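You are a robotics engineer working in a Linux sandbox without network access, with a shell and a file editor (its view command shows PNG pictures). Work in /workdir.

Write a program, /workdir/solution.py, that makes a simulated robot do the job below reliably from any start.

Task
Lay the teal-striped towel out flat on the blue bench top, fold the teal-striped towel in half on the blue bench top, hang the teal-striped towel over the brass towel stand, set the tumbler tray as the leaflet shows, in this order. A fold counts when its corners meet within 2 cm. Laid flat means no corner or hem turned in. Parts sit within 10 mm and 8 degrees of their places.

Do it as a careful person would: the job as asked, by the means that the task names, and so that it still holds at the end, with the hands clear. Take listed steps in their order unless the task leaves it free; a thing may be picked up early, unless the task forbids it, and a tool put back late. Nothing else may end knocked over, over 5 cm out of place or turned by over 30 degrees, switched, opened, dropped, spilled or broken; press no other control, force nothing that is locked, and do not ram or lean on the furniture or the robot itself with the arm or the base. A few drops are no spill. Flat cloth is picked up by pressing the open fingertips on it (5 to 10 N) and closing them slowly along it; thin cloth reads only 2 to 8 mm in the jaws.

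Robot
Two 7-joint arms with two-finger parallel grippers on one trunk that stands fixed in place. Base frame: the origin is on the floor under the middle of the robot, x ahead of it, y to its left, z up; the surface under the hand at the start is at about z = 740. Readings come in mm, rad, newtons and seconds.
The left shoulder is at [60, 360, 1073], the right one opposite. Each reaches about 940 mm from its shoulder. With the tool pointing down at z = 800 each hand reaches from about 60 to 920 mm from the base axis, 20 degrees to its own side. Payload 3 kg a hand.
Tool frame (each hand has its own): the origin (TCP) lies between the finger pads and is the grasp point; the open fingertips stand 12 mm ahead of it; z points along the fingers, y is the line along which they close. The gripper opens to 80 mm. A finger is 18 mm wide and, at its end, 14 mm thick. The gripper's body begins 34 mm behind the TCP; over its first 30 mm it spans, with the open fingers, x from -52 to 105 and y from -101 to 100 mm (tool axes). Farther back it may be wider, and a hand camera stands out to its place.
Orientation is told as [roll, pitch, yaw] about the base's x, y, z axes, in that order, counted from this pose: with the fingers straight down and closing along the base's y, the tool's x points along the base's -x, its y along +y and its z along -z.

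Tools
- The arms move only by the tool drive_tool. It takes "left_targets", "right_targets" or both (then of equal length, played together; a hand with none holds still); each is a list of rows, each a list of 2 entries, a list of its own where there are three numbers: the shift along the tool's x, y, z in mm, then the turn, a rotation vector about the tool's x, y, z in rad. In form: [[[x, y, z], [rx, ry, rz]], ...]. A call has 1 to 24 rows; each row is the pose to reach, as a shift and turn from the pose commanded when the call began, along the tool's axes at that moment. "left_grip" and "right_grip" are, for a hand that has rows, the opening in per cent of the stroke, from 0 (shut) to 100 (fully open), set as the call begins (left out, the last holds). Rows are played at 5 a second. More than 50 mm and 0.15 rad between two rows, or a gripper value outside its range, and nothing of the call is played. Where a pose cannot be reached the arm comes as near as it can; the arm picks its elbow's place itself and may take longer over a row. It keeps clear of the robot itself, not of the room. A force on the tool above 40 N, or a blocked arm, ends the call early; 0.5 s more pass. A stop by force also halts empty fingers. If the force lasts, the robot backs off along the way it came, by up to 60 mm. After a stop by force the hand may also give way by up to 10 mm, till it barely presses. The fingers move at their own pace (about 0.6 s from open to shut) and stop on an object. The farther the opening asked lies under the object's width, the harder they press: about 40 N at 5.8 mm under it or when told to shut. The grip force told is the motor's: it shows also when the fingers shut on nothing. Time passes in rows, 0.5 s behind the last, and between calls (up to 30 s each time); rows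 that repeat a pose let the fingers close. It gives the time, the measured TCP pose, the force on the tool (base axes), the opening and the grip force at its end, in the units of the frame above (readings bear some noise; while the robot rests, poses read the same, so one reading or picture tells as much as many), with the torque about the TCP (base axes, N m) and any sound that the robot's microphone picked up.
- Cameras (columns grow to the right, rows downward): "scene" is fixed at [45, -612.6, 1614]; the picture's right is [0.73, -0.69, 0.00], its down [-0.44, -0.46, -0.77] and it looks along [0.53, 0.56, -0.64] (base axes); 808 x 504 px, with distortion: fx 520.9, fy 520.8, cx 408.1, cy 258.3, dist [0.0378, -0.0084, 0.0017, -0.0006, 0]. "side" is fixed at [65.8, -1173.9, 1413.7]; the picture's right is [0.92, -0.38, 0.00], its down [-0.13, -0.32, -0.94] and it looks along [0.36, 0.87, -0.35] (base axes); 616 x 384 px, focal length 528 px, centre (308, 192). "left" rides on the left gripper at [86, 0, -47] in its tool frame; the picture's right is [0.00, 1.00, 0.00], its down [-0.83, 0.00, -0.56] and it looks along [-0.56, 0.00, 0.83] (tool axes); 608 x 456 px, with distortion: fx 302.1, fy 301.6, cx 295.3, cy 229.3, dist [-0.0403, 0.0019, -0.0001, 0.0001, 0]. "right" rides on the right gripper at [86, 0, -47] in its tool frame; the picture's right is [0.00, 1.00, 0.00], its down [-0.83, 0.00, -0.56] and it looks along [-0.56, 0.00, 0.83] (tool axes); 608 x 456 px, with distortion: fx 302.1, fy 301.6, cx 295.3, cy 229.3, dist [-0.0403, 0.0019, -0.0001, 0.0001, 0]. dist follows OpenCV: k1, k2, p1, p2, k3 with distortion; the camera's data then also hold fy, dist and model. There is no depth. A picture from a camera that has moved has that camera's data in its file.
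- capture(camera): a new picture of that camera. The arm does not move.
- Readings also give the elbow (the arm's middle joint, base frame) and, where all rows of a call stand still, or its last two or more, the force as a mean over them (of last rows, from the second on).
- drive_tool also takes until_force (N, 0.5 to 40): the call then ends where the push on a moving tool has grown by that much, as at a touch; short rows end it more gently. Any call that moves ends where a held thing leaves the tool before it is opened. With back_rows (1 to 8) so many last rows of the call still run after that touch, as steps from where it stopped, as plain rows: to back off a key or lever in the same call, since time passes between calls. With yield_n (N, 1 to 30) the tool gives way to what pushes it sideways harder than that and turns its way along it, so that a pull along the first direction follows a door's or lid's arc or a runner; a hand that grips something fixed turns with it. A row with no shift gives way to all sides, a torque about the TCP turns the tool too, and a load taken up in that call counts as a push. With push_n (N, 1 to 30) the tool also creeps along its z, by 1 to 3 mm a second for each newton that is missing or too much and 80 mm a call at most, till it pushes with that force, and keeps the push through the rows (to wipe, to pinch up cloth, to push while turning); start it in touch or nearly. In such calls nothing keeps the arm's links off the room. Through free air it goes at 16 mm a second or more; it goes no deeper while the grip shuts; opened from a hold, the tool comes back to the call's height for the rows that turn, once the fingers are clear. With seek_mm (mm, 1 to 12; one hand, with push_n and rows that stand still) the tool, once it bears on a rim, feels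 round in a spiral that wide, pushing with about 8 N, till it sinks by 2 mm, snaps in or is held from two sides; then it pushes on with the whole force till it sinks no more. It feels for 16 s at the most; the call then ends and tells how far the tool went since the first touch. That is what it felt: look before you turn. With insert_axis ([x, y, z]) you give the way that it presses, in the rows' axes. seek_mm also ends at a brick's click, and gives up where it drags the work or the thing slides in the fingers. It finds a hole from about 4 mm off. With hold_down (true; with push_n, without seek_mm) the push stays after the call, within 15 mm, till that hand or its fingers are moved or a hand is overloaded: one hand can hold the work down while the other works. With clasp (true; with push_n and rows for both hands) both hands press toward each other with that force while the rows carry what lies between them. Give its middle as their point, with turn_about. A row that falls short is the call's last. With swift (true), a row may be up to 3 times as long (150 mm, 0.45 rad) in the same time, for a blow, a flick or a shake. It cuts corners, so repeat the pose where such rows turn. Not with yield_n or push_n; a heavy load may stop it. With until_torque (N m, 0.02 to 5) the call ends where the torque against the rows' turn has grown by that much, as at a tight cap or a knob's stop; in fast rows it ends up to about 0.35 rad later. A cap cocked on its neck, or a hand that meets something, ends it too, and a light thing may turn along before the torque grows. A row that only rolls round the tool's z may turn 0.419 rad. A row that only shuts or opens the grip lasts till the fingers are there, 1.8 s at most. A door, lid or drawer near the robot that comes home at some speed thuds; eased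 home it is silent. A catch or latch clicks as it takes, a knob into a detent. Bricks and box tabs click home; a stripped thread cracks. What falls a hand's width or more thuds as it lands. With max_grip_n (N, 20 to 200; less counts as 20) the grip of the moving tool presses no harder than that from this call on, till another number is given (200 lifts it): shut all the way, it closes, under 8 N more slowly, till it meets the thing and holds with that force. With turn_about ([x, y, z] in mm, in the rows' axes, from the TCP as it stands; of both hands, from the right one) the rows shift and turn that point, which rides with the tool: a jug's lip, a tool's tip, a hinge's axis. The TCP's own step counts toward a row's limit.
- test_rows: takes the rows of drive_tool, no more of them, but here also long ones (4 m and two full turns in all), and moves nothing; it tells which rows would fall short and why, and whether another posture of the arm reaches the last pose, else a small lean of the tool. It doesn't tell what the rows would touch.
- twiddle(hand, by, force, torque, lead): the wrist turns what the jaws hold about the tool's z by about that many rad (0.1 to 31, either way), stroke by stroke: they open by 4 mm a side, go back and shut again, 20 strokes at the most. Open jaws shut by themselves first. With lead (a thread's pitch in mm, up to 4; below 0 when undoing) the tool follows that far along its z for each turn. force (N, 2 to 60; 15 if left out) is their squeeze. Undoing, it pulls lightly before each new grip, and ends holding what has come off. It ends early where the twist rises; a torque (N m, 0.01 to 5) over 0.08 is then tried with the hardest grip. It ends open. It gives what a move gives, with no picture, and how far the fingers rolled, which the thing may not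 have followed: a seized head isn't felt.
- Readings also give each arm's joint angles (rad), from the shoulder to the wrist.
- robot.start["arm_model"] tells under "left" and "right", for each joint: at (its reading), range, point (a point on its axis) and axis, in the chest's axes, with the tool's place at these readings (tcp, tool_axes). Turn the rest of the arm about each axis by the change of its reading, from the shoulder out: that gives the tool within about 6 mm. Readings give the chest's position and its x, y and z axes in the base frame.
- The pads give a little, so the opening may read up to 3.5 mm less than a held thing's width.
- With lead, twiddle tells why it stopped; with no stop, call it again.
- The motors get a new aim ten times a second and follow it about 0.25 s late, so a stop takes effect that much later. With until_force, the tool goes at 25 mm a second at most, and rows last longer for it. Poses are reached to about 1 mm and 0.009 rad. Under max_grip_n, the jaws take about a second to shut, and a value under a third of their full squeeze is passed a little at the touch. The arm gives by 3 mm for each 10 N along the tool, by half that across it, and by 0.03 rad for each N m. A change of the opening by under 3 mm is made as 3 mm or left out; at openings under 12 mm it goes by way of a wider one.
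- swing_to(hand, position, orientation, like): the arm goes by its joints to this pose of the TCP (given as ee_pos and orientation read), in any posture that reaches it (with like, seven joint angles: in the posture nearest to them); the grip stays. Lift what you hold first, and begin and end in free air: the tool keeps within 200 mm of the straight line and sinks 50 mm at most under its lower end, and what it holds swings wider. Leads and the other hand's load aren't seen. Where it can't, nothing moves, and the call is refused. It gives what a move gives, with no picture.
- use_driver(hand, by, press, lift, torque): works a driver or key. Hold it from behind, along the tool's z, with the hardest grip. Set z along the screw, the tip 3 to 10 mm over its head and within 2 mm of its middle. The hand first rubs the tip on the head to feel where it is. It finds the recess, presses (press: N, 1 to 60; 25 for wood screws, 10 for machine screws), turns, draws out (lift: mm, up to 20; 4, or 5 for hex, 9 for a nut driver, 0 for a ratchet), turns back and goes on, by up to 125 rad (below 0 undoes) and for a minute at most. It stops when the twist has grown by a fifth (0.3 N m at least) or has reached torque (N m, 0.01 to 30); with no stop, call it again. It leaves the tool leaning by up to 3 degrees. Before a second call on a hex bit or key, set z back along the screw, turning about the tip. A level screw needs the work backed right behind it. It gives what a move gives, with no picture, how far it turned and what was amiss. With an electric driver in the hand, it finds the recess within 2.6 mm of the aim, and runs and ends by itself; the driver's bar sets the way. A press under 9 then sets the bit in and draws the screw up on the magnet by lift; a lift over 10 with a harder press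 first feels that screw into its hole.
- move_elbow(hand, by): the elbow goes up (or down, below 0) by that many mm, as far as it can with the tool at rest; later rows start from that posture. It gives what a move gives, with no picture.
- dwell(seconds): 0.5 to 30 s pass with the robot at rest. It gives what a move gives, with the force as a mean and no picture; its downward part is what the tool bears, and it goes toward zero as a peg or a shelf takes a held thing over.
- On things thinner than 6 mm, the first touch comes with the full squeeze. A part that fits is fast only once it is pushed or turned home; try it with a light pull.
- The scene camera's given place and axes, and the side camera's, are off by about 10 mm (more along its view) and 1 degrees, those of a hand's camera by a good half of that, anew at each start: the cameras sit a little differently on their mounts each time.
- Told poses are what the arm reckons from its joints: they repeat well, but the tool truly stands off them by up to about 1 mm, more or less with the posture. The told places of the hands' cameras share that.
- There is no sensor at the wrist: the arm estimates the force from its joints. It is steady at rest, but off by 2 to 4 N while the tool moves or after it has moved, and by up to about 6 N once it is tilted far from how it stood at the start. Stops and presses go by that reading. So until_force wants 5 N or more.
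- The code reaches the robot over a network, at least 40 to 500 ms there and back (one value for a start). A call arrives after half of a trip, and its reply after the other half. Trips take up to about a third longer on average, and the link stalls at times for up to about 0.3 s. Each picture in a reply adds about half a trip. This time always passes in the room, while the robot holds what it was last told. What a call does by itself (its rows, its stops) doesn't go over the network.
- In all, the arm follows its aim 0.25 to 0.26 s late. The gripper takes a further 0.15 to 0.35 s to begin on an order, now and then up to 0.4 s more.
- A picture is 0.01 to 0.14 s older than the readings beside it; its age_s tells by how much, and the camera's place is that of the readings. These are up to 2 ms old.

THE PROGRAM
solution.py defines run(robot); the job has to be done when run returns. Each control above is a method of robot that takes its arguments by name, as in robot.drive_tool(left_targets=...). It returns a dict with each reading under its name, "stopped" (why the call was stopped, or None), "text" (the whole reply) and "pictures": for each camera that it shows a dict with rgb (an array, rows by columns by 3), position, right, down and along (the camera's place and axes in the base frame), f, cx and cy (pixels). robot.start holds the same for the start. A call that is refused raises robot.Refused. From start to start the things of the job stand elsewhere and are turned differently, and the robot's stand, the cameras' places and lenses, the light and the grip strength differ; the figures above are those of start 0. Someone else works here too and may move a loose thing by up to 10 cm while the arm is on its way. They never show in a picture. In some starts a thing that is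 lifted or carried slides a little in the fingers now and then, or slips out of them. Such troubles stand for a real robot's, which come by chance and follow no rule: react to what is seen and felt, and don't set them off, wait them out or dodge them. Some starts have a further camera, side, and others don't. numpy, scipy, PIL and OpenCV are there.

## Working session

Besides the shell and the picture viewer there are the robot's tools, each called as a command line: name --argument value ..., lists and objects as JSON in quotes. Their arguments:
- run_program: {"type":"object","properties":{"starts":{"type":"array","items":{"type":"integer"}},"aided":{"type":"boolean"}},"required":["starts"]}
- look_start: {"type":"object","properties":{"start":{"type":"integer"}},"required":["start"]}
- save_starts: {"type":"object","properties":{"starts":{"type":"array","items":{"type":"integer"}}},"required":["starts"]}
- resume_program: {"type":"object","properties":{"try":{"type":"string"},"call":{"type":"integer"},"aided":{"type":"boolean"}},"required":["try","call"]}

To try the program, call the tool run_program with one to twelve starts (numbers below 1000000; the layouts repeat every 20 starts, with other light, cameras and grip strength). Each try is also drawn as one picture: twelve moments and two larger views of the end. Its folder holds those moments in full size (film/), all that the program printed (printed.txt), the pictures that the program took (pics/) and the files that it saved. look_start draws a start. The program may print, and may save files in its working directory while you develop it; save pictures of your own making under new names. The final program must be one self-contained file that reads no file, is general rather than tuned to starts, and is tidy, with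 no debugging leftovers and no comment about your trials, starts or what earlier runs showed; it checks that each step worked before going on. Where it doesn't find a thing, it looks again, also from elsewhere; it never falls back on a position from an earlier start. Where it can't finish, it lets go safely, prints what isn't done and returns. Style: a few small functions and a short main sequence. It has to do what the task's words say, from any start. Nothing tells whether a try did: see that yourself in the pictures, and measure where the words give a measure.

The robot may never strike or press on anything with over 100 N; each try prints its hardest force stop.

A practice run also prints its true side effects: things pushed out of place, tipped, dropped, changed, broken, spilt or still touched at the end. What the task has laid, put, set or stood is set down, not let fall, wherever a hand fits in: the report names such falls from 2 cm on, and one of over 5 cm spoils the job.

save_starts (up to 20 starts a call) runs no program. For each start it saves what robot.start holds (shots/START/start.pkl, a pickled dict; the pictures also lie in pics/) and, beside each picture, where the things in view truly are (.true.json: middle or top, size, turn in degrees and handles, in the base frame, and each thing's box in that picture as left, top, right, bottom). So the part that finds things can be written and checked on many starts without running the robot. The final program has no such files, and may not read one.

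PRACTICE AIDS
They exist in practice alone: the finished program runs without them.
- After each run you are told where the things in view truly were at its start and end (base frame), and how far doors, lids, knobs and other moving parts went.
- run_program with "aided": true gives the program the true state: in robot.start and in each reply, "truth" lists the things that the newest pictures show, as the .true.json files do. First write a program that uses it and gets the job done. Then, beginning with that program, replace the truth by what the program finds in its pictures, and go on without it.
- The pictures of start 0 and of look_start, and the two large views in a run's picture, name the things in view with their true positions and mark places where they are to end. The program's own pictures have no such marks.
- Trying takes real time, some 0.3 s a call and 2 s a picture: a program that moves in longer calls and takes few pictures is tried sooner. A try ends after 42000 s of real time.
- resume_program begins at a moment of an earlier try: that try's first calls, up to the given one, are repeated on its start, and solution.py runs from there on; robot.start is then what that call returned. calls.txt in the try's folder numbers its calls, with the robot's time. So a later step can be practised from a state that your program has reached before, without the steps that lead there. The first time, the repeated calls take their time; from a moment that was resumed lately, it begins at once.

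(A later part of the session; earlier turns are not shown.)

```bash
cd /workdir && cat src/p4.py src/p5.py
```

```text
# ------------------------------------------------------------ handling cloth

# A place of the towel to pinch: how it looks, and the hand's yaw against the place's.
Grasp = namedtuple("Grasp", "model place turn")
PINCH = 36                                 # the fingers' opening before a pinch


def both(place, along, z, gap, left=(0, 0), right=(0, 0)):
    """Poses of both hands, `gap` apart across a place's x, cameras outward, with (roll, pitch)."""
    spots = put([[along, gap / 2, z], [along, -gap / 2, z]], place)
    return np.array([[*spots[0], *left, place[2] - 90], [*spots[1], *right, place[2] + 90]])


def split(waypoints):
    return dict(zip(HANDS, np.swapaxes(waypoints, 0, 1)))


def hands(cell):
    return np.array([cell.pose(hand) for hand in HANDS])


def held(cell):
    """The place midway between the hands, and the gap between them."""
    left, right = hands(cell)[:, :2]
    return np.array([*(left + right) / 2, bearing(left - right) - 90]), np.linalg.norm(left - right)


def path_room(cell, waypoints, opening=20):
    paths = split(between(waypoints, 30))
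    return min(cell.clearance(hand, paths[hand], opening, ["tray"]) for hand in HANDS)


def carry(cell, waypoints, step=30, **options):
    """Move both hands, which must still hold the towel afterwards."""
    touched = cell.move(split(waypoints), step=step, **options)
    if min(map(cell.width, HANDS)) < 1:
        raise Setback("the towel slipped out of the fingers")
    return touched


def approach(hand, place, turn=0, pitch=0):
    """The hand's way down to cloth that lies at a place, ending just over it."""
    height = CLOTH + 9 * abs(np.sin(np.radians(pitch)))
    tips = hand_pose(place, height, wrap(place[2] + turn, MID_YAW[hand]), pitch)
    return np.array([backed_off(tips, distance) for distance in (112, 62, 17)])


def relocate(view, grasp, span):
    place, fit = locate([view], grasp.model, grasp.place, span, 24)
    if fit < 0.5:
        raise Setback("the towel is not where it was seen")
    return grasp._replace(place=place)


def pinch(cell, hand, grasp, pitches=(0, 10, 20, 30)):
    """Pinch the cloth, after a close look at it."""
    for _ in range(4):
        ways = [approach(hand, grasp.place, grasp.turn + twist, pitch) for twist in (0, 20, -20) for pitch in pitches]
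        way = cell.go(hand, ways, PINCH, "pinch the towel", ["tray"], 12)
        expected, grasp = grasp.place, relocate(cell.look(hand), grasp, 30)
        dx, dy, turn = grasp.place - expected
        if np.hypot(dx, dy) < 12 and abs(turn) < 15:
            cell.move({hand: way[1:] + [dx, dy, 0, 0, 0, turn]})
            cell.grip(hand, PINCH, push_n=7)
            cell.grip(hand, 0, hold=3, push_n=7, max_grip_n=200)
            if cell.width(hand) > 1.5:
                return
            cell.move({hand: [backed_off(cell.pose(hand), 40)]})
    raise Setback("the fingers did not catch the towel")


def slide(cell, hand, strokes, opening, z=CLOTH):
    """Slide something flat along under the fingertips, by the first of the (spot, shift) that has room."""
    def way(spot, shift, turn, pitch):
        down = shifted(approach(hand, [*spot, MID_YAW[hand]], turn, pitch), dz=z - CLOTH)
        return np.r_[down, shifted(down[::-1], *shift)]

    ways = [way(*stroke, turn, pitch) for stroke in strokes
            for turn in (0, -25, 25, -65, 65, -105, 105) for pitch in (0, 15, 30)]
    way = cell.go(hand, ways, opening, "slide it", ["tray", "mat"], 10)
    cell.move({hand: way[1:3]})
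    cell.grip(hand, opening, push_n=7)
    cell.move({hand: [cell.pose(hand) + way[3] - way[2]]}, step=12, push_n=7)
    cell.move({hand: way[-1:]})


def release_path(poses, outward):
    """The hands' way as they let go of two corners so that these fall outward, and rise."""
    away = shifted(poses, *(22 * outward))
    return [away, np.array([backed_off(pose, 60) for pose in away])]


def release(cell, poses, outward):
    away, up = release_path(poses, outward)
    cell.move(split([away]), 44, step=5)
    cell.move(split([up]))


# ------------------------------------------------------------ laying it flat

# The towel's own frame has x across it and y along it. Its corners by their signs:
CORNERS = NEAR_LEFT, NEAR_RIGHT, FAR_LEFT, FAR_RIGHT = (-1, 1), (-1, -1), (1, 1), (1, -1)
HALF_TOWEL = np.array([TOWEL_WIDTH, TOWEL_LENGTH]) / 2
# The hands' way as they lay the towel down toward the robot: x in its frame, z and their lean back.
LAY = [(185, 1030, 20), (145, 1002, 20), (20, 885, 10), (-75, 800, 0), (-103, 772, 0)]


def side_of(corner):
    return -corner[0] * corner[1]


def find_corner(view, make_model, corner, middle, span=240):
    """The best match for one corner of a towel that lies round a spot, if possible with its hem aside."""
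    guess = np.array([*(middle[:2] + [0, 100 * corner[1]]), -90 * corner[1] - 12])
    for turn in (32, 80):
        match = locate([view], make_model(side_of(corner)), guess, span, turn)
        if match.score > 0.6:
            break
    return match


def slack(spots):
    """For each corner, by how much and which way it lies too near the others for a flat towel."""
    flat = np.array(CORNERS) * (HALF_TOWEL - INSET)
    spans = spots[:, None] - spots
    lengths = np.linalg.norm(spans, axis=2)
    short = np.maximum(np.linalg.norm(flat[:, None] - flat, axis=2) - lengths, 0)
    pulls = spans * (short / np.maximum(lengths, 1))[..., None]
    return pulls[range(4), short.argmax(1)]


def bench_room(cell, places, without=()):
    """How far the flat towel, at each place, keeps from the things on the bench and from its edge."""
    points = cell.obstacles(without)
    offsets = points[None, points[:, 2] < BENCH + 45, :2] - places[:, None, :2]
    local = np.stack([(offsets * unit(places[:, 2] + turn).T[:, None]).sum(-1) for turn in (0, 90)], -1)
    to_edge = put(outline(*HALF_TOWEL, 0, 2), places)[..., 0].min(1) - cell.front
    return np.minimum(box_distance(local, -HALF_TOWEL, HALF_TOWEL).min(1), to_edge)


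def lay_path(cell, place, gap=440):
    """The left hand leans away from the rail, the right one from its own shoulder, as far as needed."""
    left, right = both(place, LAY[-1][0], 0, gap)[:, :2]
    left_pitch = np.interp(cell.places["stand"][1] - left[1], [75, 92, 112, 132], [45, 35, 20, 0])
    right_pitch = np.interp(np.linalg.norm(right - SHOULDER["right"][:2]), [250, 330], [35, 0])
    return [both(place, along, z, gap, (lean, left_pitch), (-lean, right_pitch)) for along, z, lean in LAY]


def plan_flat(cell):
    """The place for the flat towel, between the stand and the other things."""
    def path(place):
        poses = lay_path(cell, place)
        return poses + release_path(poses[-1], -unit(0))
    beside = cell.places["stand"][1] - TOWEL_LENGTH / 2
    places = lattice(cell.front + np.arange(170, 275, 10), beside - np.arange(50, 150, 5), [0])
    cramp = np.linalg.norm(places[:, :2] - [130, 220] - SHOULDER["right"][:2], axis=1)
    merit = (0.5 * np.minimum(bench_room(cell, places), 25) + np.minimum(bench_room(cell, places, ["tray"]), 15)
             + 0.2 * np.minimum(cramp, 290) - 0.05 * places[:, 0] - 0.05 * abs(places[:, 1] - beside + 90))
    return choose(places[np.argsort(-merit)], lambda place: path_room(cell, path(place)),
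                  lambda place: cell.reaches(split(path(place))), "lay the towel out", enough=10)


def look_for_right_corner(cell, spot):
    ways = [[viewpoint(spot, 300, yaw, 24)] for yaw in (75, 45, 105)]
    cell.go("right", ways, 0, "look at the towel")
    view = cell.look("right")
    place, fit = find_corner(view, tip_model, NEAR_RIGHT, spot[:2] + [0, 140], 160)
    if fit < 0.5:
        raise Setback("the towel's second corner does not show")
    return view, Grasp(tip_model(-1), place, 0)


def take_near_edge(cell, view, middle):
    """Pinch the left corner and draw it aside; tease the right one out of its pleats and pinch it."""
    left, right = (find_corner(view, tip_model, corner, middle) for corner in (NEAR_LEFT, NEAR_RIGHT))
    if left.score < 0.5:
        raise Setback("no corner of the towel shows")
    pinch(cell, "left", Grasp(tip_model(1), left.place, 0))
    aside = hand_pose([max(left.place[0], 320), cell.places["stand"][1] - 150], BENCH + 90, -90)
    cell.move({"left": [backed_off(cell.pose("left"), 40), aside]}, step=25)
    view, grasp = look_for_right_corner(cell, right.place if right.score > 0.6 else aside[:2] - [0, 300])
    if score([view], [stripe_cue(-1, (20, 28, 36, 44))], grasp.place) < 0.2:
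        tip, shift = put(patch(-1, [14], [6]), grasp.place)[0, :2], 40 * unit(grasp.place[2] + 90)
        slide(cell, "right", [(tip, shift)], 0)
        grasp = look_for_right_corner(cell, tip + shift)[1]
    pinch(cell, "right", grasp)


def spread(cell, place):
    """Lift the towel by the two corners in the hands, stretch it and lay it down at a place."""
    start = hands(cell)
    start[:, 2] = BENCH + 280
    start[:, 0] = np.maximum(start[:, 0], 380)
    carry(cell, [start, both(place, 100, BENCH + 380, 390)])
    taut = carry(cell, [both(place, 100, BENCH + 380, 442)], step=5, until_force=10)
    path = lay_path(cell, place, held(cell)[1] - 10 * taut - 4)
    carry(cell, path[:1], hold=2)
    carry(cell, path[1:], step=20)
    release(cell, path[-1], -unit(0))


def slide_clear(cell, place):
    """Draw the flat towel off whatever it lies on; tells whether that was needed."""
    shifts = lattice(range(-40, 41, 5), range(0, 81, 5), [0])
    room = bench_room(cell, place + shifts)
    best = np.argmax(np.minimum(room, 6) - 0.05 * np.linalg.norm(shifts, axis=1))
    needed = bench_room(cell, place[None])[0] < min(-4, room[best] - 10)
    if needed:
        slide(cell, "left", [(put([[0, along, 0]], place)[0, :2], shifts[best, :2]) for along in (215, 190, 160)], 70)
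    return needed


def flat_step(cell):
    """Tells whether the towel lies flat; if not, does the next thing toward that."""
    view = overview(cell, cell.towel)
    matches = [find_corner(view, corner_model, corner, cell.towel) for corner in CORNERS]
    spots, fits = np.array([match.place[:2] for match in matches]), [match.score for match in matches]
    pulls = slack(spots)
    short = np.linalg.norm(pulls, axis=1)
    DEBUG(cell, 'flat', np.round(fits, 2).tolist(), short, spots.ravel())
    if min(fits) > 0.45 and short.max() < 60:
        cell.towel = np.array([*spots.mean(0), bearing(np.array(CORNERS)[:, 1] @ spots) - 90])
        if short.max() < 10:
            return not slide_clear(cell, cell.towel)
        worst = np.argmax(short[:2] - 10 * np.array(fits[:2]))
        if short[worst] > 6:
            return slide(cell, HANDS[worst], [(spots[worst], pulls[worst] * (1 + 6 / short[worst]))], 0)
    place = plan_flat(cell)
    take_near_edge(cell, view, cell.towel)
    cell.towel = place
    return spread(cell, place)


# ---------------------------------------------------------------- folding it

HEM_GAP = TOWEL_WIDTH - 2 * INSET
# The hands' way (x from the lower hem, z) as they lay the towel away from the robot and fold it back.
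FOLD = [(-45, 1235), (5, 1205), (60, 1168), (275, 980), (215, 930), (115, 860)]
GIVE_WAY = np.array([0, 0, 45, -30, 0, 0])  # the left hand leans out of the right arm's way


def find_hem(cell):
    """The grasps at the two corners of the towel's right hem."""
    guess = put([[0, -160, 0]], cell.towel)[0]
    view = overview(cell, guess, 420)
    near, far = (find_corner(view, corner_model, corner, guess, 200) for corner in (NEAR_RIGHT, FAR_RIGHT))
    if min(near.score, far.score) < 0.45 or abs(np.linalg.norm(near.place[:2] - far.place[:2]) - HEM_GAP) > 30:
        raise Setback("the towel's hem was not found")
    yaw = bearing(far.place - near.place)
    cell.towel = np.array([*(near.place + far.place)[:2] / 2 + (HALF_TOWEL[1] - INSET) * unit(yaw + 90), yaw])
    return Grasp(corner_model(-1), near.place, -90), Grasp(corner_model(1), far.place, 90)


def hem_shift(cell, near, far):
    """The least slide of the towel that gives both hands room at its hem."""
    def room(shift, margin):
        left, right = approach("left", near.place + shift, near.turn), approach("right", far.place + shift, far.turn, 10)
        return min(cell.clearance("left", [*left, left[-1] + GIVE_WAY], PINCH, ["tray"]),
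                   cell.clearance("right", right, PINCH, ["tray"])) - margin
    if room(np.zeros(3), 0) >= 12:
        return None
    shifts = lattice(-np.arange(0, np.clip(near.place[0] - cell.front - 20, 1, 120), 10), range(0, 221, 20), [0])
    shifts = shifts[np.argsort(np.linalg.norm(shifts, axis=1))]
    return choose(shifts, lambda shift: room(shift, 12), lambda shift: True, "take the hem")[:2]


def turn_path(cell, place):
    """Lift the towel by its hem and turn it until the hem faces the robot."""
    start, end = held(cell)[0], np.array([*put([[FOLD[0][0], 0, 0]], place)[0, :2], place[2]])
    roll, pitch = cell.pose("left")[3], cell.pose("right")[4]
    waypoints = []
    for moved, turned, z in ((0.1, 0, 860), (0.6, 0.25, 1040), (1, 0.6, 1200), (1, 1, FOLD[0][1])):
        middle = start + (end - start) * [moved, moved, turned]
        middle[0] = max(middle[0], 400)
        waypoints.append(both(middle, 0, z, HEM_GAP - 12, (roll * (1 - turned), 0), (0, pitch * (1 - turned))))
    return waypoints + fold_path(place)[:1]


def fold_path(place):
    return [both(place, along, z, HEM_GAP - 6) for along, z in FOLD]


def plan_fold(cell):
    """The place for the middle of the lower hem, with room to pinch the crease later."""
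    def path(place):
        return fold_path(place) + [both(place, 20, BENCH + 30, HEM_GAP), both(place, 240, BENCH + 20, HEM_GAP)]
    places = lattice(max(cell.front + 30, 280) + np.arange(0, 81, 20),
                     cell.places["stand"][1] - np.array([295, 275, 315, 335]), [0])
    return choose(places, lambda place: path_room(cell, path(place), 44),
                  lambda place: cell.reaches(split(turn_path(cell, place) + path(place))), "fold the towel")


def hem_corners(views, hem, span):
    """The pinch points of a hem's left and right corner, each from its own view."""
    guesses = put([[INSET, HEM_GAP / 2, hem[2]], [INSET, -HEM_GAP / 2, hem[2]]], hem)
    matches = [locate([view], corner_model(side), guess, span, 16) for view, side, guess in zip(views, (-1, 1), guesses)]
    corners = np.array([match.place[:2] for match in matches])
    if min(match.score for match in matches) < 0.5 or abs(np.linalg.norm(corners[0] - corners[1]) - HEM_GAP) > 25:
        raise Setback("a corner of the hem is turned in")
    return corners


def hem_place(corners):
    yaw = bearing(corners[0] - corners[1]) - 90
    return np.array([*(corners.mean(0) - INSET * unit(yaw)), yaw])


def fold_step(cell):
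    """Tells whether the towel has been folded hem to hem; does the next thing toward that."""
    near, far = find_hem(cell)
    shift = hem_shift(cell, near, far)
    if shift is not None:
        slide(cell, "left", [(put([[0, -110, 0]], cell.towel)[0, :2], shift)], 70)
        cell.towel = cell.towel + [*shift, 0]
        return False
    pinch(cell, "left", near, (0,))
    cell.move({"left": [cell.pose("left") + GIVE_WAY]})
    pinch(cell, "right", far, (10, 0, 20))
    hem = plan_fold(cell)
    carry(cell, turn_path(cell, hem), hold=4)
    carry(cell, fold_path(hem), step=20)
    lower = hem_corners([cell.look(hand) for hand in HANDS], hem, 60)
    cell.towel = hem = hem_place(lower)
    path = [both(hem, along, z, HEM_GAP - 4) for along, z in ((68, 800), (44, 774))]
    carry(cell, path, step=15)
    release(cell, path[-1], -unit(hem[2]))
    view = overview(cell, put([[100, 0, 0]], hem)[0], 380)
    upper = hem_corners([view, view], hem, 40)
    DEBUG(cell, "fold error", (upper - lower).ravel(), hem)
    if np.linalg.norm(upper - lower, axis=1).max() > 17:
        raise Setback("the corners of the fold do not meet")
    return True


# ---------------------------------------------------------------- hanging it

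# The hands' way over the rail: how far they are on its near side (-y), z, and the share of the left one's turn.
DRAPE = [(140, 1210, 0), (-22, 1210, 0), (-22, 1082, 0.15), (25, 1062, 0.3),
         (75, 1025, 0.6), (100, 960, 0.9), (72, 882, 1)]
RIGHT_ROLL = 75


def drape_path(cell, gap, lean):
    """Poses in which the cloth leaves both hands' fingertips along one line. At a far stand
    the hands lean away from the robot, for reach."""
    stand = cell.places["stand"]
    far = ramp(stand[0], 560, 710)
    place = stand - [*(15 * far * unit(stand[2])), 90]
    waypoints = []
    for along, z, share in DRAPE:
        poses = both(place, along, z - 20, gap, (-45 * share, 25 * far * (1 - share) - lean * share), (RIGHT_ROLL, 0))
        poses[1, 5] -= 20 * far
        waypoints.append(np.array([backed_off(pose, 20) for pose in poses]))
    return waypoints


def hang_path(cell, lean):
    """Lift the towel by its crease, turn it along the rail and drape it."""
    start, gap = held(cell)
    drape = drape_path(cell, min(gap, HEM_GAP) - 2, lean)
    lift = both(start, -30, 950, gap - 2)
    end = np.array([*drape[0][:, :2].mean(0), -90])
    turn = [both(start + (end - start) * [1, moved, turned], -20, z, gap - 4, right=(RIGHT_ROLL * turned, 0))
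            for moved, turned, z in ((0.2, 0.3, 1140), (0.5, 0.65, 1200))]
    return [lift] + turn + drape + [np.array([backed_off(pose, 70) for pose in drape[-1]])]


def hang_step(cell):
    """Take the folded towel by its crease and hang it over the rail."""
    hem = cell.towel
    creases = put([[TOWEL_LENGTH / 2 - INSET, side * HEM_GAP / 2, hem[2] + 180] for side in (1, -1)], hem)
    view = cell.look("left")
    grasps = [relocate(view, Grasp(crease_model(side), place, 90 * side), 40) for side, place in zip((1, -1), creases)]
    for hand, grasp in zip(HANDS, grasps):
        pinch(cell, hand, grasp)
    lean = choose((8, 0, 16), lambda lean: 20, lambda lean: cell.reaches(split(hang_path(cell, lean))), "hang the towel")
    path = hang_path(cell, lean)
    carry(cell, path[:4], hold=3)
    carry(cell, path[4:5], step=20, hold=4)
    carry(cell, path[5:-1], step=20)
    cell.move(split(path[-2:-1]), 30, hold=4)
    cell.move(split(path[-1:]), step=15)
    return True
```

```bash
cd /workdir && cat src/p6.py src/dev.py src/layouts.py src/t.py; cat lg.sh; sed -n '/^def run/,$p' runs/028_start3/solution.py
```

```text
# ------------------------------------------------------------ setting the tray

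HOVER = BENCH + 180                        # the hand looks at a thing from this height
MAT_REACH, MAT_LEAN = 72, 43               # from the fingers to a held mat's lower edge; its lean
GLASS_GRIP, GLASS_PITCH = 63, 15           # the grip's distance from a glass's mouth; the hand's lean
YAWS = sorted(range(-60, 151, 15), key=lambda yaw: abs(yaw - 30))


def glance(cell, xy, distance, yaw):
    """The right camera's slanted view of a spot, if possible along a yaw."""
    ways = [[viewpoint(xy, distance + extra, other, 25, 10)]
            for extra in (0, 120) for other in sorted(YAWS, key=lambda other: abs(other - yaw))]
    cell.go("right", ways, 80, "look at the bench", enough=25)
    return cell.look("right")


def find(cell, name, models, span, taken=()):
    """Look for a thing from one side after another, until a look agrees with its noted place or
    with the look before, and note it anew. Gives the number of the model that fits, and the view."""
    spots, earlier = bench_spots(cell), [cell.places[name]] * len(models)
    spots = spots[np.linalg.norm(spots - cell.places[name][:2], axis=1) < span]
    for spot in taken:
        spots = spots[np.linalg.norm(spots - spot, axis=1) > MAT_RADIUS + 10]
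    for look, yaw in enumerate(np.roll([30, 105, -45, 75], -cell.setbacks)):
        view = glance(cell, cell.places[name], 180 + span + 30 * look, yaw)
        matches = [search([view], model, spots, range(0, 360, 15))[0] for model in models]
        fits = [fit - np.linalg.norm(place[:2] - other[:2]) / 50 for (place, fit), other in zip(matches, earlier)]
        if max(fits) > 0.48:
            cell.note(name, matches[np.argmax(fits)].place)
            return np.argmax(fits), view
        earlier = [match.place if match.score > 0.5 else other for match, other in zip(matches, earlier)]
    raise Setback("the %s was not found" % name)


def hover_over(cell, poses, opening, name):
    """Bring the hand over the first of the poses that it can go down to; gives that and the view."""
    ways = [[shifted(pose, dz=HOVER - pose[2]), pose] for pose in poses]
    return cell.go("right", ways, opening, "take the " + name, [name], 10)[-1], cell.look("right")


def pick_up(cell, name, pose, width, rise=50):
    cell.move({"right": [shifted(pose, dz=40)]})
    if cell.move({"right": [pose]}, step=4, until_force=8):
        cell.move({"right": [shifted(cell.pose("right"), dz=1.5)]})
    cell.grip("right", 0, max_grip_n=30)
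    if abs(cell.width("right") - width) > 4:
        raise Setback("the fingers missed the " + name)
    cell.load = name
    cell.bodies.pop(name, None)
    cell.move({"right": [shifted(pose, dz=rise)]}, step=20)


def set_down(cell, poses, opening):
    """Carry the load to the first of the poses that has room, and lower it until it touches."""
    name = cell.load
    ways = [[shifted(pose, dz=45), pose] for pose in poses]
    pose = cell.go("right", ways, opening, "set the %s down" % name, ["tray"], 10)[-1]
    cell.move({"right": [shifted(pose, dz=20)]}, step=15)
    if not cell.move({"right": [shifted(pose, dz=-20)]}, step=4, until_force=5):
        raise Setback("the %s did not touch down" % name)
    cell.note(name, pose[[0, 1, 5]])
    cell.load = None


def open_and_rise(cell, opening):
    cell.grip("right", opening)
    pose = backed_off(cell.pose("right"), 40)
    cell.move({"right": [pose, shifted(pose, dz=40)]}, step=20)


def ring_spot(cell, side):
    """The middle of the tray's left (1) or right (-1) ring."""
    tray = cell.places["tray"]
    return tray[:2] + side * RING_OFFSET * unit(wrap(tray[2], 90, 180))


def take_racked_mat(cell):
    """Take a mat out of the rack by its faces."""
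    height = MAT_CENTRE + MAT_REACH - MAT_RADIUS
    for slot in SLOTS:
        place = np.array([*put([[0, slot, 0]], cell.places["rack"])[0, :2], cell.places["rack"][2]])
        poses = [hand_pose(place, height, wrap(place[2], middle, 180)) for middle in (20, 130)]
        pose, view = hover_over(cell, poses, 24, "rack")
        place, fit = locate([view], rim_model(), pose[[0, 1, 5]], 12, 8)
        if fit > 0.5:
            return pick_up(cell, "mat", hand_pose(place, height, place[2]), 5, HOVER - height)
    find(cell, "rack", [rack_model(SLOTS), rack_model(SLOTS[:1])], 150)
    raise Setback("the rack has been moved")


def lay_mat(cell, spot):
    """Stand the mat's edge in a ring, leaning, and let it sink flat on the opening fingers."""
    edges = [hand_pose(spot + MAT_RADIUS * unit(yaw + 90 * lean), TRAY_FLOOR + 2, yaw, 0, lean * MAT_LEAN)
             for yaw in YAWS for lean in (1, -1)]
    set_down(cell, [backed_off(edge, MAT_REACH) for edge in edges], 76)
    cell.move({"right": [shifted(cell.pose("right"), dz=1.5)]}, 40, hold=3)
    cell.grip("right", 76)
    cell.move({"right": [backed_off(cell.pose("right"), 24)]}, step=6)
    cell.move({"right": [shifted(cell.pose("right"), dz=60)]})


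def move_fallen_mat(cell, spot, taken):
    """Take a mat that lies flat by its rim, and put it in a ring."""
    try:
        find(cell, "mat", [mat_model(BENCH + 6), mat_model(MAT_TOP + 3)], 250, taken)
    except Setback:
        del cell.bodies["mat"]
        raise
    middle = cell.places["mat"][:2]
    try:
        pose, view = hover_over(cell, [hand_pose(middle, BENCH + 11, yaw) for yaw in YAWS], 80, "mat")
    except OutOfReach:
        others = cell.obstacles(["mat"])[:, :2]
        outward = sorted(map(unit, range(0, 360, 20)),
                         key=lambda way: -np.linalg.norm(others - middle - 50 * way, axis=1).min())
        return slide(cell, "right", [(middle + 24 * way, 60 * way) for way in outward[:6]], 0, BENCH + 8)
    pose[:2] = max((locate([view], mat_model(z), cell.places["mat"], 15) for z in (BENCH + 6, MAT_TOP + 3)),
                   key=lambda match: match.score).place[:2]
    pick_up(cell, "mat", pose, 2 * MAT_RADIUS - 1)
    set_down(cell, [hand_pose(spot, MAT_TOP + 9, yaw) for yaw in YAWS], 80)
    open_and_rise(cell, 80)


def mat_step(cell, side, filled):
    """Tells whether a ring has its mat; if not, does the next thing toward that."""
    view = find(cell, "tray", [tray_model()], 120)[1]
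    spot = ring_spot(cell, side)
    place, fit = locate([view], mat_model(MAT_TOP), np.array([*spot, 0]), 24)
    if fit > 0.45:
        cell.bodies.pop("mat", None)
        if np.linalg.norm(spot - place[:2]) < 4.5:
            return True
        slide(cell, "right", [(place[:2], spot - place[:2])], 0, MAT_TOP + 2)
    elif "mat" in cell.bodies:
        move_fallen_mat(cell, spot, [ring_spot(cell, other) for other in filled])
    else:
        take_racked_mat(cell)
        lay_mat(cell, spot)
    return False


def stand_up(cell, colour):
    """Pick up a glass that lies on its side and stand it mouth down on a free spot."""
    place = cell.places[colour]
    spot = put([[GLASS_HEIGHT / 2 - GLASS_GRIP, 0, 0]], place)[0]
    poses = [hand_pose(spot, BENCH + glass_radius(GLASS_GRIP), wrap(place[2] + turn, MID_YAW["right"]), pitch)
             for turn, pitch in ((180, 52), (0, -24))]
    pose = hover_over(cell, poses, 80, colour)[0]
    pick_up(cell, colour, pose, 50, 150)
    pitch = pose[4] - np.sign(pose[4]) * 94
    free = lattice(cell.front + np.array([220, 140]), cell.places["tray"][1] + np.array([260, 340, 180]), YAWS[::2])
    set_down(cell, [hand_pose(place, BENCH + GLASS_GRIP, place[2], pitch) for place in free], 80)
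    open_and_rise(cell, 80)


def glass_step(cell, colour, side):
    """Tells whether a glass stands on its mat; if not, does the next thing toward that."""
    find(cell, "tray", [tray_model()], 120)
    spot, floors = ring_spot(cell, side), (BENCH, MAT_TOP)
    best = find(cell, colour, [standing_model(colour, z) for z in floors] + [lying_model(colour)], 160)[0]
    if best == 2:
        return stand_up(cell, colour)
    if np.linalg.norm(cell.places[colour][:2] - spot) < 45:
        best = 1
    poses = [hand_pose(cell.places[colour], floors[best] + GLASS_GRIP, yaw, GLASS_PITCH) for yaw in YAWS]
    pose, view = hover_over(cell, poses, 80, colour)
    place, fit = locate([view], standing_model(colour, floors[best]), pose[[0, 1, 5]], 15, 16)
    if fit < 0.55:
        raise Setback("the %s glass has been moved" % colour)
    if np.linalg.norm(place[:2] - spot) < 6:
        return True
    pick_up(cell, colour, hand_pose(place, pose[2], pose[5], GLASS_PITCH), 50)
    set_down(cell, [hand_pose(spot, MAT_TOP + GLASS_GRIP, yaw, GLASS_PITCH) for yaw in YAWS], 72)
    open_and_rise(cell, 72)
    return False


def put_back(cell):
    """After a setback: set down what the right hand still holds, or note where it fell."""
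    pose = cell.pose("right")
    if cell.load:
        if cell.width("right") > 2:
            with suppress(Setback):
                cell.move({"right": [shifted(pose, dz=BENCH - pose[2])]}, step=5, until_force=6)
        cell.note(cell.load, pose[[0, 1, 5]])
        cell.load = None
    if cell.pose("right")[2] < HOVER - 40:
        with suppress(Setback):
            open_and_rise(cell, min(cell.width("right") + 22, 80))


def persist(cell, step, *args):
    """Repeat a step until it tells that its work is done."""
    reason = "it kept coming out wrong"
    for _ in range(9):
        try:
            if step(cell, *args):
                return
        except Setback as setback:
            reason, cell.setbacks = setback, cell.setbacks + 1
            put_back(cell)
    raise Setback(reason)


def set_tray(cell):
    """A mat in each ring, the green glass on the left one and the brown glass on the right."""
    persist(cell, mat_step, -1, [])
    persist(cell, mat_step, 1, [-1])
    cell.bodies["rack"] = put(rack_shape(()), cell.places["rack"])
    for colour, side in (("green", 1), ("brown", -1), ("green", 1)):
        persist(cell, glass_step, colour, side)


# ---- dev
import time, pickle, traceback
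np.set_printoptions(precision=0, suppress=True, linewidth=200)
LOG = open('log.txt', 'w')
def say(cell, *a):
    print('[%5.1f]' % cell.state['time_s'], *a, file=LOG, flush=True)
def tell(cell, *a):
    say(cell, *a); print('[%5.1f]' % cell.state['time_s'], *a)
DEBUG = tell
def truth(cell, rep):
    for t in rep.get('truth') or []:
        if 'own_corners' in t: say(cell, 'TRUTH', t['own_corners'], t['lies_open'], t['top_z'])
def snap(cell, *cams):
    for c in cams:
        if c == 'side' and 'side' not in cell.cams: c = 'scene'
        truth(cell, cell.robot.capture(camera=c))
def traced(name, before=(), after=(), show=True):
    f = globals()[name]
    def g(cell, *a, **k):
        snap(cell, *before); t = time.process_time()
        r = f(cell, *a, **k)
        if show: say(cell, name, *[x for x in a if isinstance(x, str)], '' if r is None or isinstance(r, (View, dict)) else r, 'L', cell.pose('left'), cell.width('left'), 'R', cell.pose('right'), cell.width('right'), 'cpu %.1f' % (time.process_time() - t))
        snap(cell, *[a[0] if c == 'hand' else c for c in after])
        return r
    globals()[name] = g
_locate = locate
def locate(views, model, guess, span, turn=0):
    m = _locate(views, model, guess, span, turn); print('    locate', model.material, np.array(guess), span, '->', np.array2string(m.place, precision=1), '%.2f' % m.score, file=LOG, flush=True); return m
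def dump(cell, tag, **extra):
    pickle.dump(dict(mounts=cell.mounts, tints=cell.tints, places=cell.places, bodies=cell.bodies, front=cell.front, towel=cell.towel, shapes=cell.shapes, **extra), open(tag + '.pkl', 'wb'))
    say(cell, 'CHECKPOINT', tag)
class Spy:
    def __init__(self, robot): self._r = robot; self.start = robot.start; self.Refused = robot.Refused
    def __getattr__(self, n):
        f = getattr(self._r, n)
        def g(**k):
            r = f(**k)
            if n == 'test_rows' and 'short' in r['text']: print('    no reach:', r['text'][:260].replace('\n', ' '), file=LOG, flush=True)
            if n == 'drive_tool' and (r['stopped'] or 'sound' in r['text'].lower() or 'heard' in r['text'].lower()): print('    [%.1f] stop/sound:' % r['time_s'], r['stopped'], [l for l in r['text'].split('\n') if 'sound' in l.lower() or 'heard' in l.lower()], file=LOG, flush=True)
            return r
        return g
def make_cell(robot):
    cell = Cell(Spy(robot)); cell.cams = list(robot.start.get('pictures', {}))
    return cell
def failed(cell, e):
    tb = [f.name for f in traceback.extract_tb(e.__traceback__) if f.name != 'g']
    tell(cell, 'SETBACK', str(e)[:120], '>'.join(tb[1:])); say(cell, traceback.format_exc()); snap(cell, 'side', 'left', 'right')
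_search = search
def search(views, model, spots, yaws=(0,), count=1):
    m = _search(views, model, spots, yaws, count)
    if len(yaws) == 24: print('    search', model.material, '->', np.array2string(m[0].place, precision=1), '%.2f' % m[0].score, file=LOG, flush=True)
    return m
def restore(robot, f):
    cell = make_cell(robot); d = pickle.load(open(f, 'rb')) if isinstance(f, str) else f
    for k in 'mounts tints places bodies front shapes towel'.split():
        if k in d: setattr(cell, k, d[k])
    cell.shapes.setdefault('mat', ring(MAT_RADIUS, BENCH + 6)); cell.cams = ['side']
    return cell, d
LAYOUTS={0: {'front': 266, 'leaf': [[657.3, 15.4, -2.0], 217], 'stand': [507.5, 410.8, -1.1], 'tray': [405.7, -219.2, 97.6], 'rack': [556.8, -202.6, -4.2], 'green': [538.5, -311.6, 0.0], 'brown': [702.0, -356.0, 0.0]}, 1: {'front': 364, 'leaf': [[798.6, -119.4, -0.5], 212], 'stand': [609.2, 411.0, -0.4], 'tray': [478.6, -162.1, 84.7], 'rack': [718.3, -201.9, 20.0], 'green': [738.4, -303.4, 0.0], 'brown': [655.6, -332.2, 0.0]}, 2: {'front': 316, 'leaf': [[756.2, -27.0, 1.0], 210], 'stand': [559.2, 359.7, -0.2], 'tray': [424.0, -335.4, 80.0], 'rack': [686.3, -341.6, -0.5], 'green': [564.6, -385.0, 0.0], 'brown': [660.6, -439.6, 0.0]}, 3: {'front': 464, 'leaf': [[926.1, -35.0, -5.5], 215], 'stand': [709.7, 410.3, -0.2], 'tray': [546.8, -312.3, 84.7], 'rack': [828.6, -218.2, -18.3], 'green': [675.3, -286.8, 0.0], 'brown': [716.4, -383.2, 0.0]}, 4: {'front': 314, 'leaf': [[791.8, -42.9, 0.5], 220], 'stand': [559.7, 459.0, 0.3], 'tray': [429.4, -274.8, 83.6], 'rack': [601.0, -227.5, 19.0], 'green': [561.6, -377.0, 0.0], 'brown': [699.0, -377.9, 0.0]}, 5: {'front': 218, 'leaf': [[607.7, -170.1, 5.0], 222], 'stand': [457.0, 260.1, -0.6], 'tray': [321.4, -376.5, 85.3], 'rack': [450.0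, -353.2, 29.3], 'green': [350.6, -560.5, 0.0], 'brown': [624.9, -445.4, 0.0]}, 6: {'front': 214, 'leaf': [[611.0, -103.8, -14.0], 225], 'stand': [457.7, 261.9, -0.6], 'tray': [328.5, -586.2, 68.7], 'rack': [395.6, -346.1, -18.3], 'green': [464.7, -537.3, 0.0], 'brown': [640.8, -543.0, 0.0]}, 7: {'front': 266, 'leaf': [[711.1, -55.2, 10.5], 217], 'stand': [506.9, 359.7, -0.6], 'tray': [391.2, -383.2, 99.1], 'rack': [595.6, -273.5, 19.0], 'green': [521.7, -414.5, 0.0], 'brown': [711.1, -422.6, 0.0]}, 8: {'front': 216, 'leaf': [[633.0, -167.3, -5.5], 221], 'stand': [456.0, 361.1, -1.1], 'tray': [333.7, -438.9, 73.9], 'rack': [527.4, -282.7, -30.3], 'green': [466.2, -458.1, 0.0], 'brown': [600.7, -479.7, 0.0]}, 9: {'front': 216, 'leaf': [[615.2, -30.9, -0.5], 220], 'stand': [463.3, 460.2, 1.7], 'tray': [304.7, -293.5, 83.7], 'rack': [523.9, -101.5, -27.4], 'green': [437.8, -308.0, 0.0], 'brown': [630.9, -360.2, 0.0]}, 10: {'front': 216, 'leaf': [[672.5, -264.6, -6.5], 222], 'stand': [460.6, 261.7, -0.2], 'tray': [309.0, -568.0, 105.3], 'rack': [530.6, -371.5, 6.9], 'green': [522.0, -462.7, 0.0], 'brown': [567.5, -574.7, 0.0]}, 11: {'front': 216, 'leaf': [[650.9, -144.0, 9.0], 221], 'stand': [456.7, 460.8, -1.5], 'tray': [307.0, -230.4, 87.7], 'rack': [485.3, -128.8, 23.0], 'green': [518.2, -254.8, 0.0], 'brown': [500.6, -357.3, 0.0]}, 12: {'front': 316, 'leaf': [[663.2, -85.0, 4.0], 223], 'stand': [558.9, 460.3, -0.5], 'tray': [407.1, -258.2, 84.7], 'rack': [552.2, -162.3, -23.3], 'green': [589.2, -266.6, 0.0], 'brown': [685.4, -383.1, 0.0]}, 13: {'front': 368, 'leaf': [[805.0, -57.7, -11.5], 229], 'stand': [609.3, 410.7, -0.4], 'tray': [468.4, -295.9, 55.3], 'rack': [628.1, -200.0, 0.0], 'green': [650.8, -302.2, 0.0], 'brown': [692.1, -407.1, 0.0]}, 14: {'front': 366, 'leaf':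 [[784.3, 0.9, 7.0], 217], 'stand': [608.6, 409.6, -0.3], 'tray': [455.0, -319.1, 102.9], 'rack': [675.7, -244.0, 21.9], 'green': [611.9, -421.0, 0.0], 'brown': [726.1, -402.9, 0.0]}, 15: {'front': 316, 'leaf': [[715.5, -224.3, 0.0], 207], 'stand': [557.3, 360.0, -0.2], 'tray': [423.7, -277.2, 102.0], 'rack': [623.1, -314.1, -8.3], 'green': [563.7, -488.3, 0.0], 'brown': [659.4, -411.0, 0.0]}, 16: {'front': 266, 'leaf': [[705.4, 26.6, -11.0], 224], 'stand': [508.0, 410.7, -0.6], 'tray': [382.0, -366.3, 73.0], 'rack': [594.6, -194.8, -18.8], 'green': [632.1, -310.3, 0.0], 'brown': [585.0, -423.5, 0.0]}, 17: {'front': 316, 'leaf': [[716.3, 39.6, -11.5], 221], 'stand': [560.8, 456.2, 1.2], 'tray': [427.7, -151.7, 69.6], 'rack': [573.2, -201.1, -2.0], 'green': [477.3, -335.2, 0.0], 'brown': [734.6, -372.5, 0.0]}, 18: {'front': 266, 'leaf': [[685.5, -53.9, -18.0], 217], 'stand': [506.8, 411.2, -0.9], 'tray': [386.3, -281.0, 78.5], 'rack': [551.4, -215.4, -12.3], 'green': [519.2, -350.0, 0.0], 'brown': [625.6, -417.0, 0.0]}, 19: {'front': 216, 'leaf': [[657.7, -309.8, -5.5], 218], 'stand': [457.1, 310.5, -0.9], 'tray': [342.1, -442.4, 94.7], 'rack': [483.1, -307.1, -1.5], 'green': [451.1, -444.3, 0.0], 'brown': [586.3, -483.3, 0.0]}}
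def layout(cell,s):
    d=LAYOUTS[s]; cell.front=d['front']; cell.shapes['leaflet']=leaflet_shape(d['leaf'][1]); cell.note('leaflet',np.array(d['leaf'][0]))
    for n in THINGS: cell.note(n,np.array(d[n]))
import re
def why(robot,cell,wps):
    poses=[np.array([cell.pose(h) for h in HANDS])]+list(wps)
    rows={h+'_targets':rows_from(cell.pose(h),np.array(wps)[:,i]) for i,h in enumerate(HANDS)}
    try: t=robot.test_rows(**rows)['text']
    except robot.Refused as e: return 'REF '+str(e)[:80]
    if 'short' not in t: return 'ok'
    return t
def short(t):
    if t=='ok': return t
    m=re.findall(r'(left|right) hand would fall short: row ([\d]+)[^(]*\(row \d+: ([^;]*); short by ([\d.]+) mm and ([\d.]+)',t)
    return '|'.join('%s%s %s %d/%.1f'%(a[0][0],a[1],a[2].replace('the arm would meet the','').replace('at its end','').replace('(1 is at the shoulder)','').replace('joint ','j').strip()[:12],float(a[3]),float(a[4])) for a in m) or t[:200]
def crease_pinch(cell, hand, place, centre, inset, opening, turn, roll=0, pitch=0):
    u = unit(place[2]); side = 1 if hand == 'left' else -1
    p = np.array([*(place[:2] + u * (centre - 20) + side * unit(place[2] + 90) * (inset - 20)), place[2]])
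    way = approach(hand, p, turn, pitch); way[:, 3] = roll; way[:, 2] += 6
    way = cell.go(hand, [way], opening, 'x', ['tray'], 5)
    cell.move({hand: way[1:]})
    cell.grip(hand, opening, push_n=7); say(cell, 'pressed', cell.pose(hand)); cell.robot.capture(camera=hand)
    cell.grip(hand, 0, hold=3, push_n=7, max_grip_n=200); tell(cell, 'shut', cell.pose(hand), cell.width(hand)); cell.robot.capture(camera=hand)
def run(robot):
    cell, d = restore(robot, '/workdir/runs/028_start3/fold.pkl')
    L, R = np.array([716.4, 236, 178]), np.array([709.5, -22, 178])
    crease_pinch(cell,'left',L,6,14,36,90,-14); crease_pinch(cell,'right',R,12,14,36,-90,14)
    p = hands(cell)
    cell.move(split([shifted(p, -30, 0, 190), shifted(p, -60, 0, 330)]), step=30, hold=4); snap(cell, 'left', 'right', 'side')
    tell(cell, hands(cell).ravel(), cell.width('left'), cell.width('right'))
#!/bin/bash
# lg.sh run  -> condensed log
cut -c1-${2:-210} /workdir/runs/$1/log.txt | sed 's/cpu 0\.[0-9]//; s/  */ /g; s/; the commanded pose.*\[/ [/; s/(1 is at the shoulder)//' | grep -v '^ File\|^ [a-z_.]*(\|^ r = \|^ return\|\^\^\|~~~\|^ raise\|^$\|as much as was asked'
def run(robot):
    cell = make_cell(robot)
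    try:
        survey(cell); dump(cell, 'survey')
        repeat(cell, flat_step); dump(cell, 'flat'); snap(cell, 'side')
        repeat(cell, fold_step); dump(cell, 'fold'); snap(cell, 'side')
        global carry
        c = carry
        def carry(cell, *a, **k): r = c(cell, *a, **k); snap(cell, 'side'); return r
        hang_step(cell); snap(cell, 'side', 'left', 'right'); cell.park('right'); cell.park('left'); snap(cell, 'side', 'scene'); tell(cell, 'DONE')
    except Exception as e:
        failed(cell, e)
```

```bash
cd /workdir; ls runs | tail -40; cat tmp/lay.py; cat tmp/ovs.py; cat tmp/crop.py; cat tmp/plan.py
```

```text
022_start101
022_start105
022_start106
022_start109
022_start110
022_start111
022_start119
023_start102
023_start104
023_start107
023_start108
023_start109
023_start112
023_start114
023_start117
024_start102
024_start104
024_start107
024_start108
024_start109
024_start114
025_start0
026_start0
027_start0
028_start0
028_start1
028_start11
028_start12
028_start15
028_start16
028_start17
028_start3
028_start5
028_start6
028_start7
028_start9
029_start3
030_start3
031_start3
032_start3
exec(open('/workdir/tmp/plan.py').read())
ims=[]
def draw(c,extra=(),title=''):
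    im=np.full((260,420,3),255,'u1')
    to=lambda p:(int(210-(p[1]+80)/3.2),int(260-(p[0]-130)/3.3))
    cv2.line(im,to([c.front,700]),to([c.front,-800]),(200,150,100),1)
    for n,b in c.bodies.items():
        for p in b: cv2.circle(im,to(p),1,{'green':(0,160,0),'brown':(0,60,140),'tray':(0,0,0),'rack':(0,160,255),'stand':(0,200,200)}.get(n,(150,150,150)),-1)
    for h in HANDS:
        cv2.circle(im,to(SHOULDER[h]),int(285/3.25),(200,200,255),1);cv2.circle(im,to(SHOULDER[h]),int(800/3.25),(200,200,255),1)
    for pts,col in extra: cv2.polylines(im,[np.array([to(p) for p in pts])],True,col,1)
    cv2.putText(im,title,(3,14),0,0.45,(0,0,0)); cv2.rectangle(im,(0,0),(419,259),(0,0,0)); return im
if __name__=='__main__':
  for s in LS:
    c=mk(s)
    try: p=plan_flat(c); ex=[(put(outline(*HALF_TOWEL,0,2),p),(255,0,0))]
    except Setback: p=None; ex=[]
    ims.append(draw(c,ex,'L%d f%d ys%d %s'%(s%20,c.front,c.places['stand'][1],p)))
  cv2.imwrite('/workdir/tmp/s.png',np.vstack([np.hstack(ims[i:i+4]) for i in range(0,20,4)]))
exec(open('/workdir/tmp/rv.py').read())
# ovs.py run starts... : orthos of all overview pictures
ims=[]; run=sys.argv[1]
for a in sys.argv[2:]:
    s,*sel=a.split(':'); r='%s_start%s'%(run,s); d=st(r); k=0
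    for f in sorted(glob.glob(f'/workdir/runs/{r}/pics/*_left.png')):
        n=int(f.split('/')[-1][:3]); p=pose_of(pic(f))
        if n>13 and p[2]>1010 and abs(p[5])<35 and abs(p[3])<3:
            k+=1
            if sel and str(k) not in sel[0].split(','): continue
            v=view(r,n,0); c=np.array([d['front']+190,d['places']['stand'][1]-280])
            im,to=ortho(v,c,230,340,1.6); cv2.putText(im,'%s #%d p%d'%(s,k,n),(5,20),0,0.6,(0,0,255),2); ims.append(im)
tile(ims,4)
import sys,cv2,numpy as np
# crop.py out cols x0 y0 x1 y1 scale files
out,cols=sys.argv[1],int(sys.argv[2]); x0,y0,x1,y1=map(int,sys.argv[3:7]); sc=float(sys.argv[7]); ims=[]
for f in sys.argv[8:]:
    im=cv2.imread(f)[y0:y1,x0:x1]; im=cv2.resize(im,None,fx=sc,fy=sc,interpolation=cv2.INTER_CUBIC)
    cv2.putText(im,f.split('/')[-1][:-4],(4,14),0,0.5,(0,0,255),1); ims.append(im)
while len(ims)%cols: ims.append(ims[0]*0)
cv2.imwrite(out,np.vstack([np.hstack(ims[i:i+cols]) for i in range(0,len(ims),cols)]))
import pickle,time,glob
exec(''.join(open(f).read() for f in sorted(glob.glob('/workdir/src/p[1-9].py'))))
np.set_printoptions(precision=0,suppress=True,linewidth=200)
L=pickle.load(open('/workdir/tmp/layouts.pkl','rb'))
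class R: start={}
def mk(s):
    c=Cell(R); d=L[s]; c.front=d['front']; c.shapes['leaflet']=leaflet_shape(d['leaf'][1]); c.note('leaflet',d['leaf'][0])
    for n,t in THINGS.items(): c.note(n,d[n])
    c.reaches=lambda p:True
    return c
LS=[20,21,22,83]+list(range(24,40))
```

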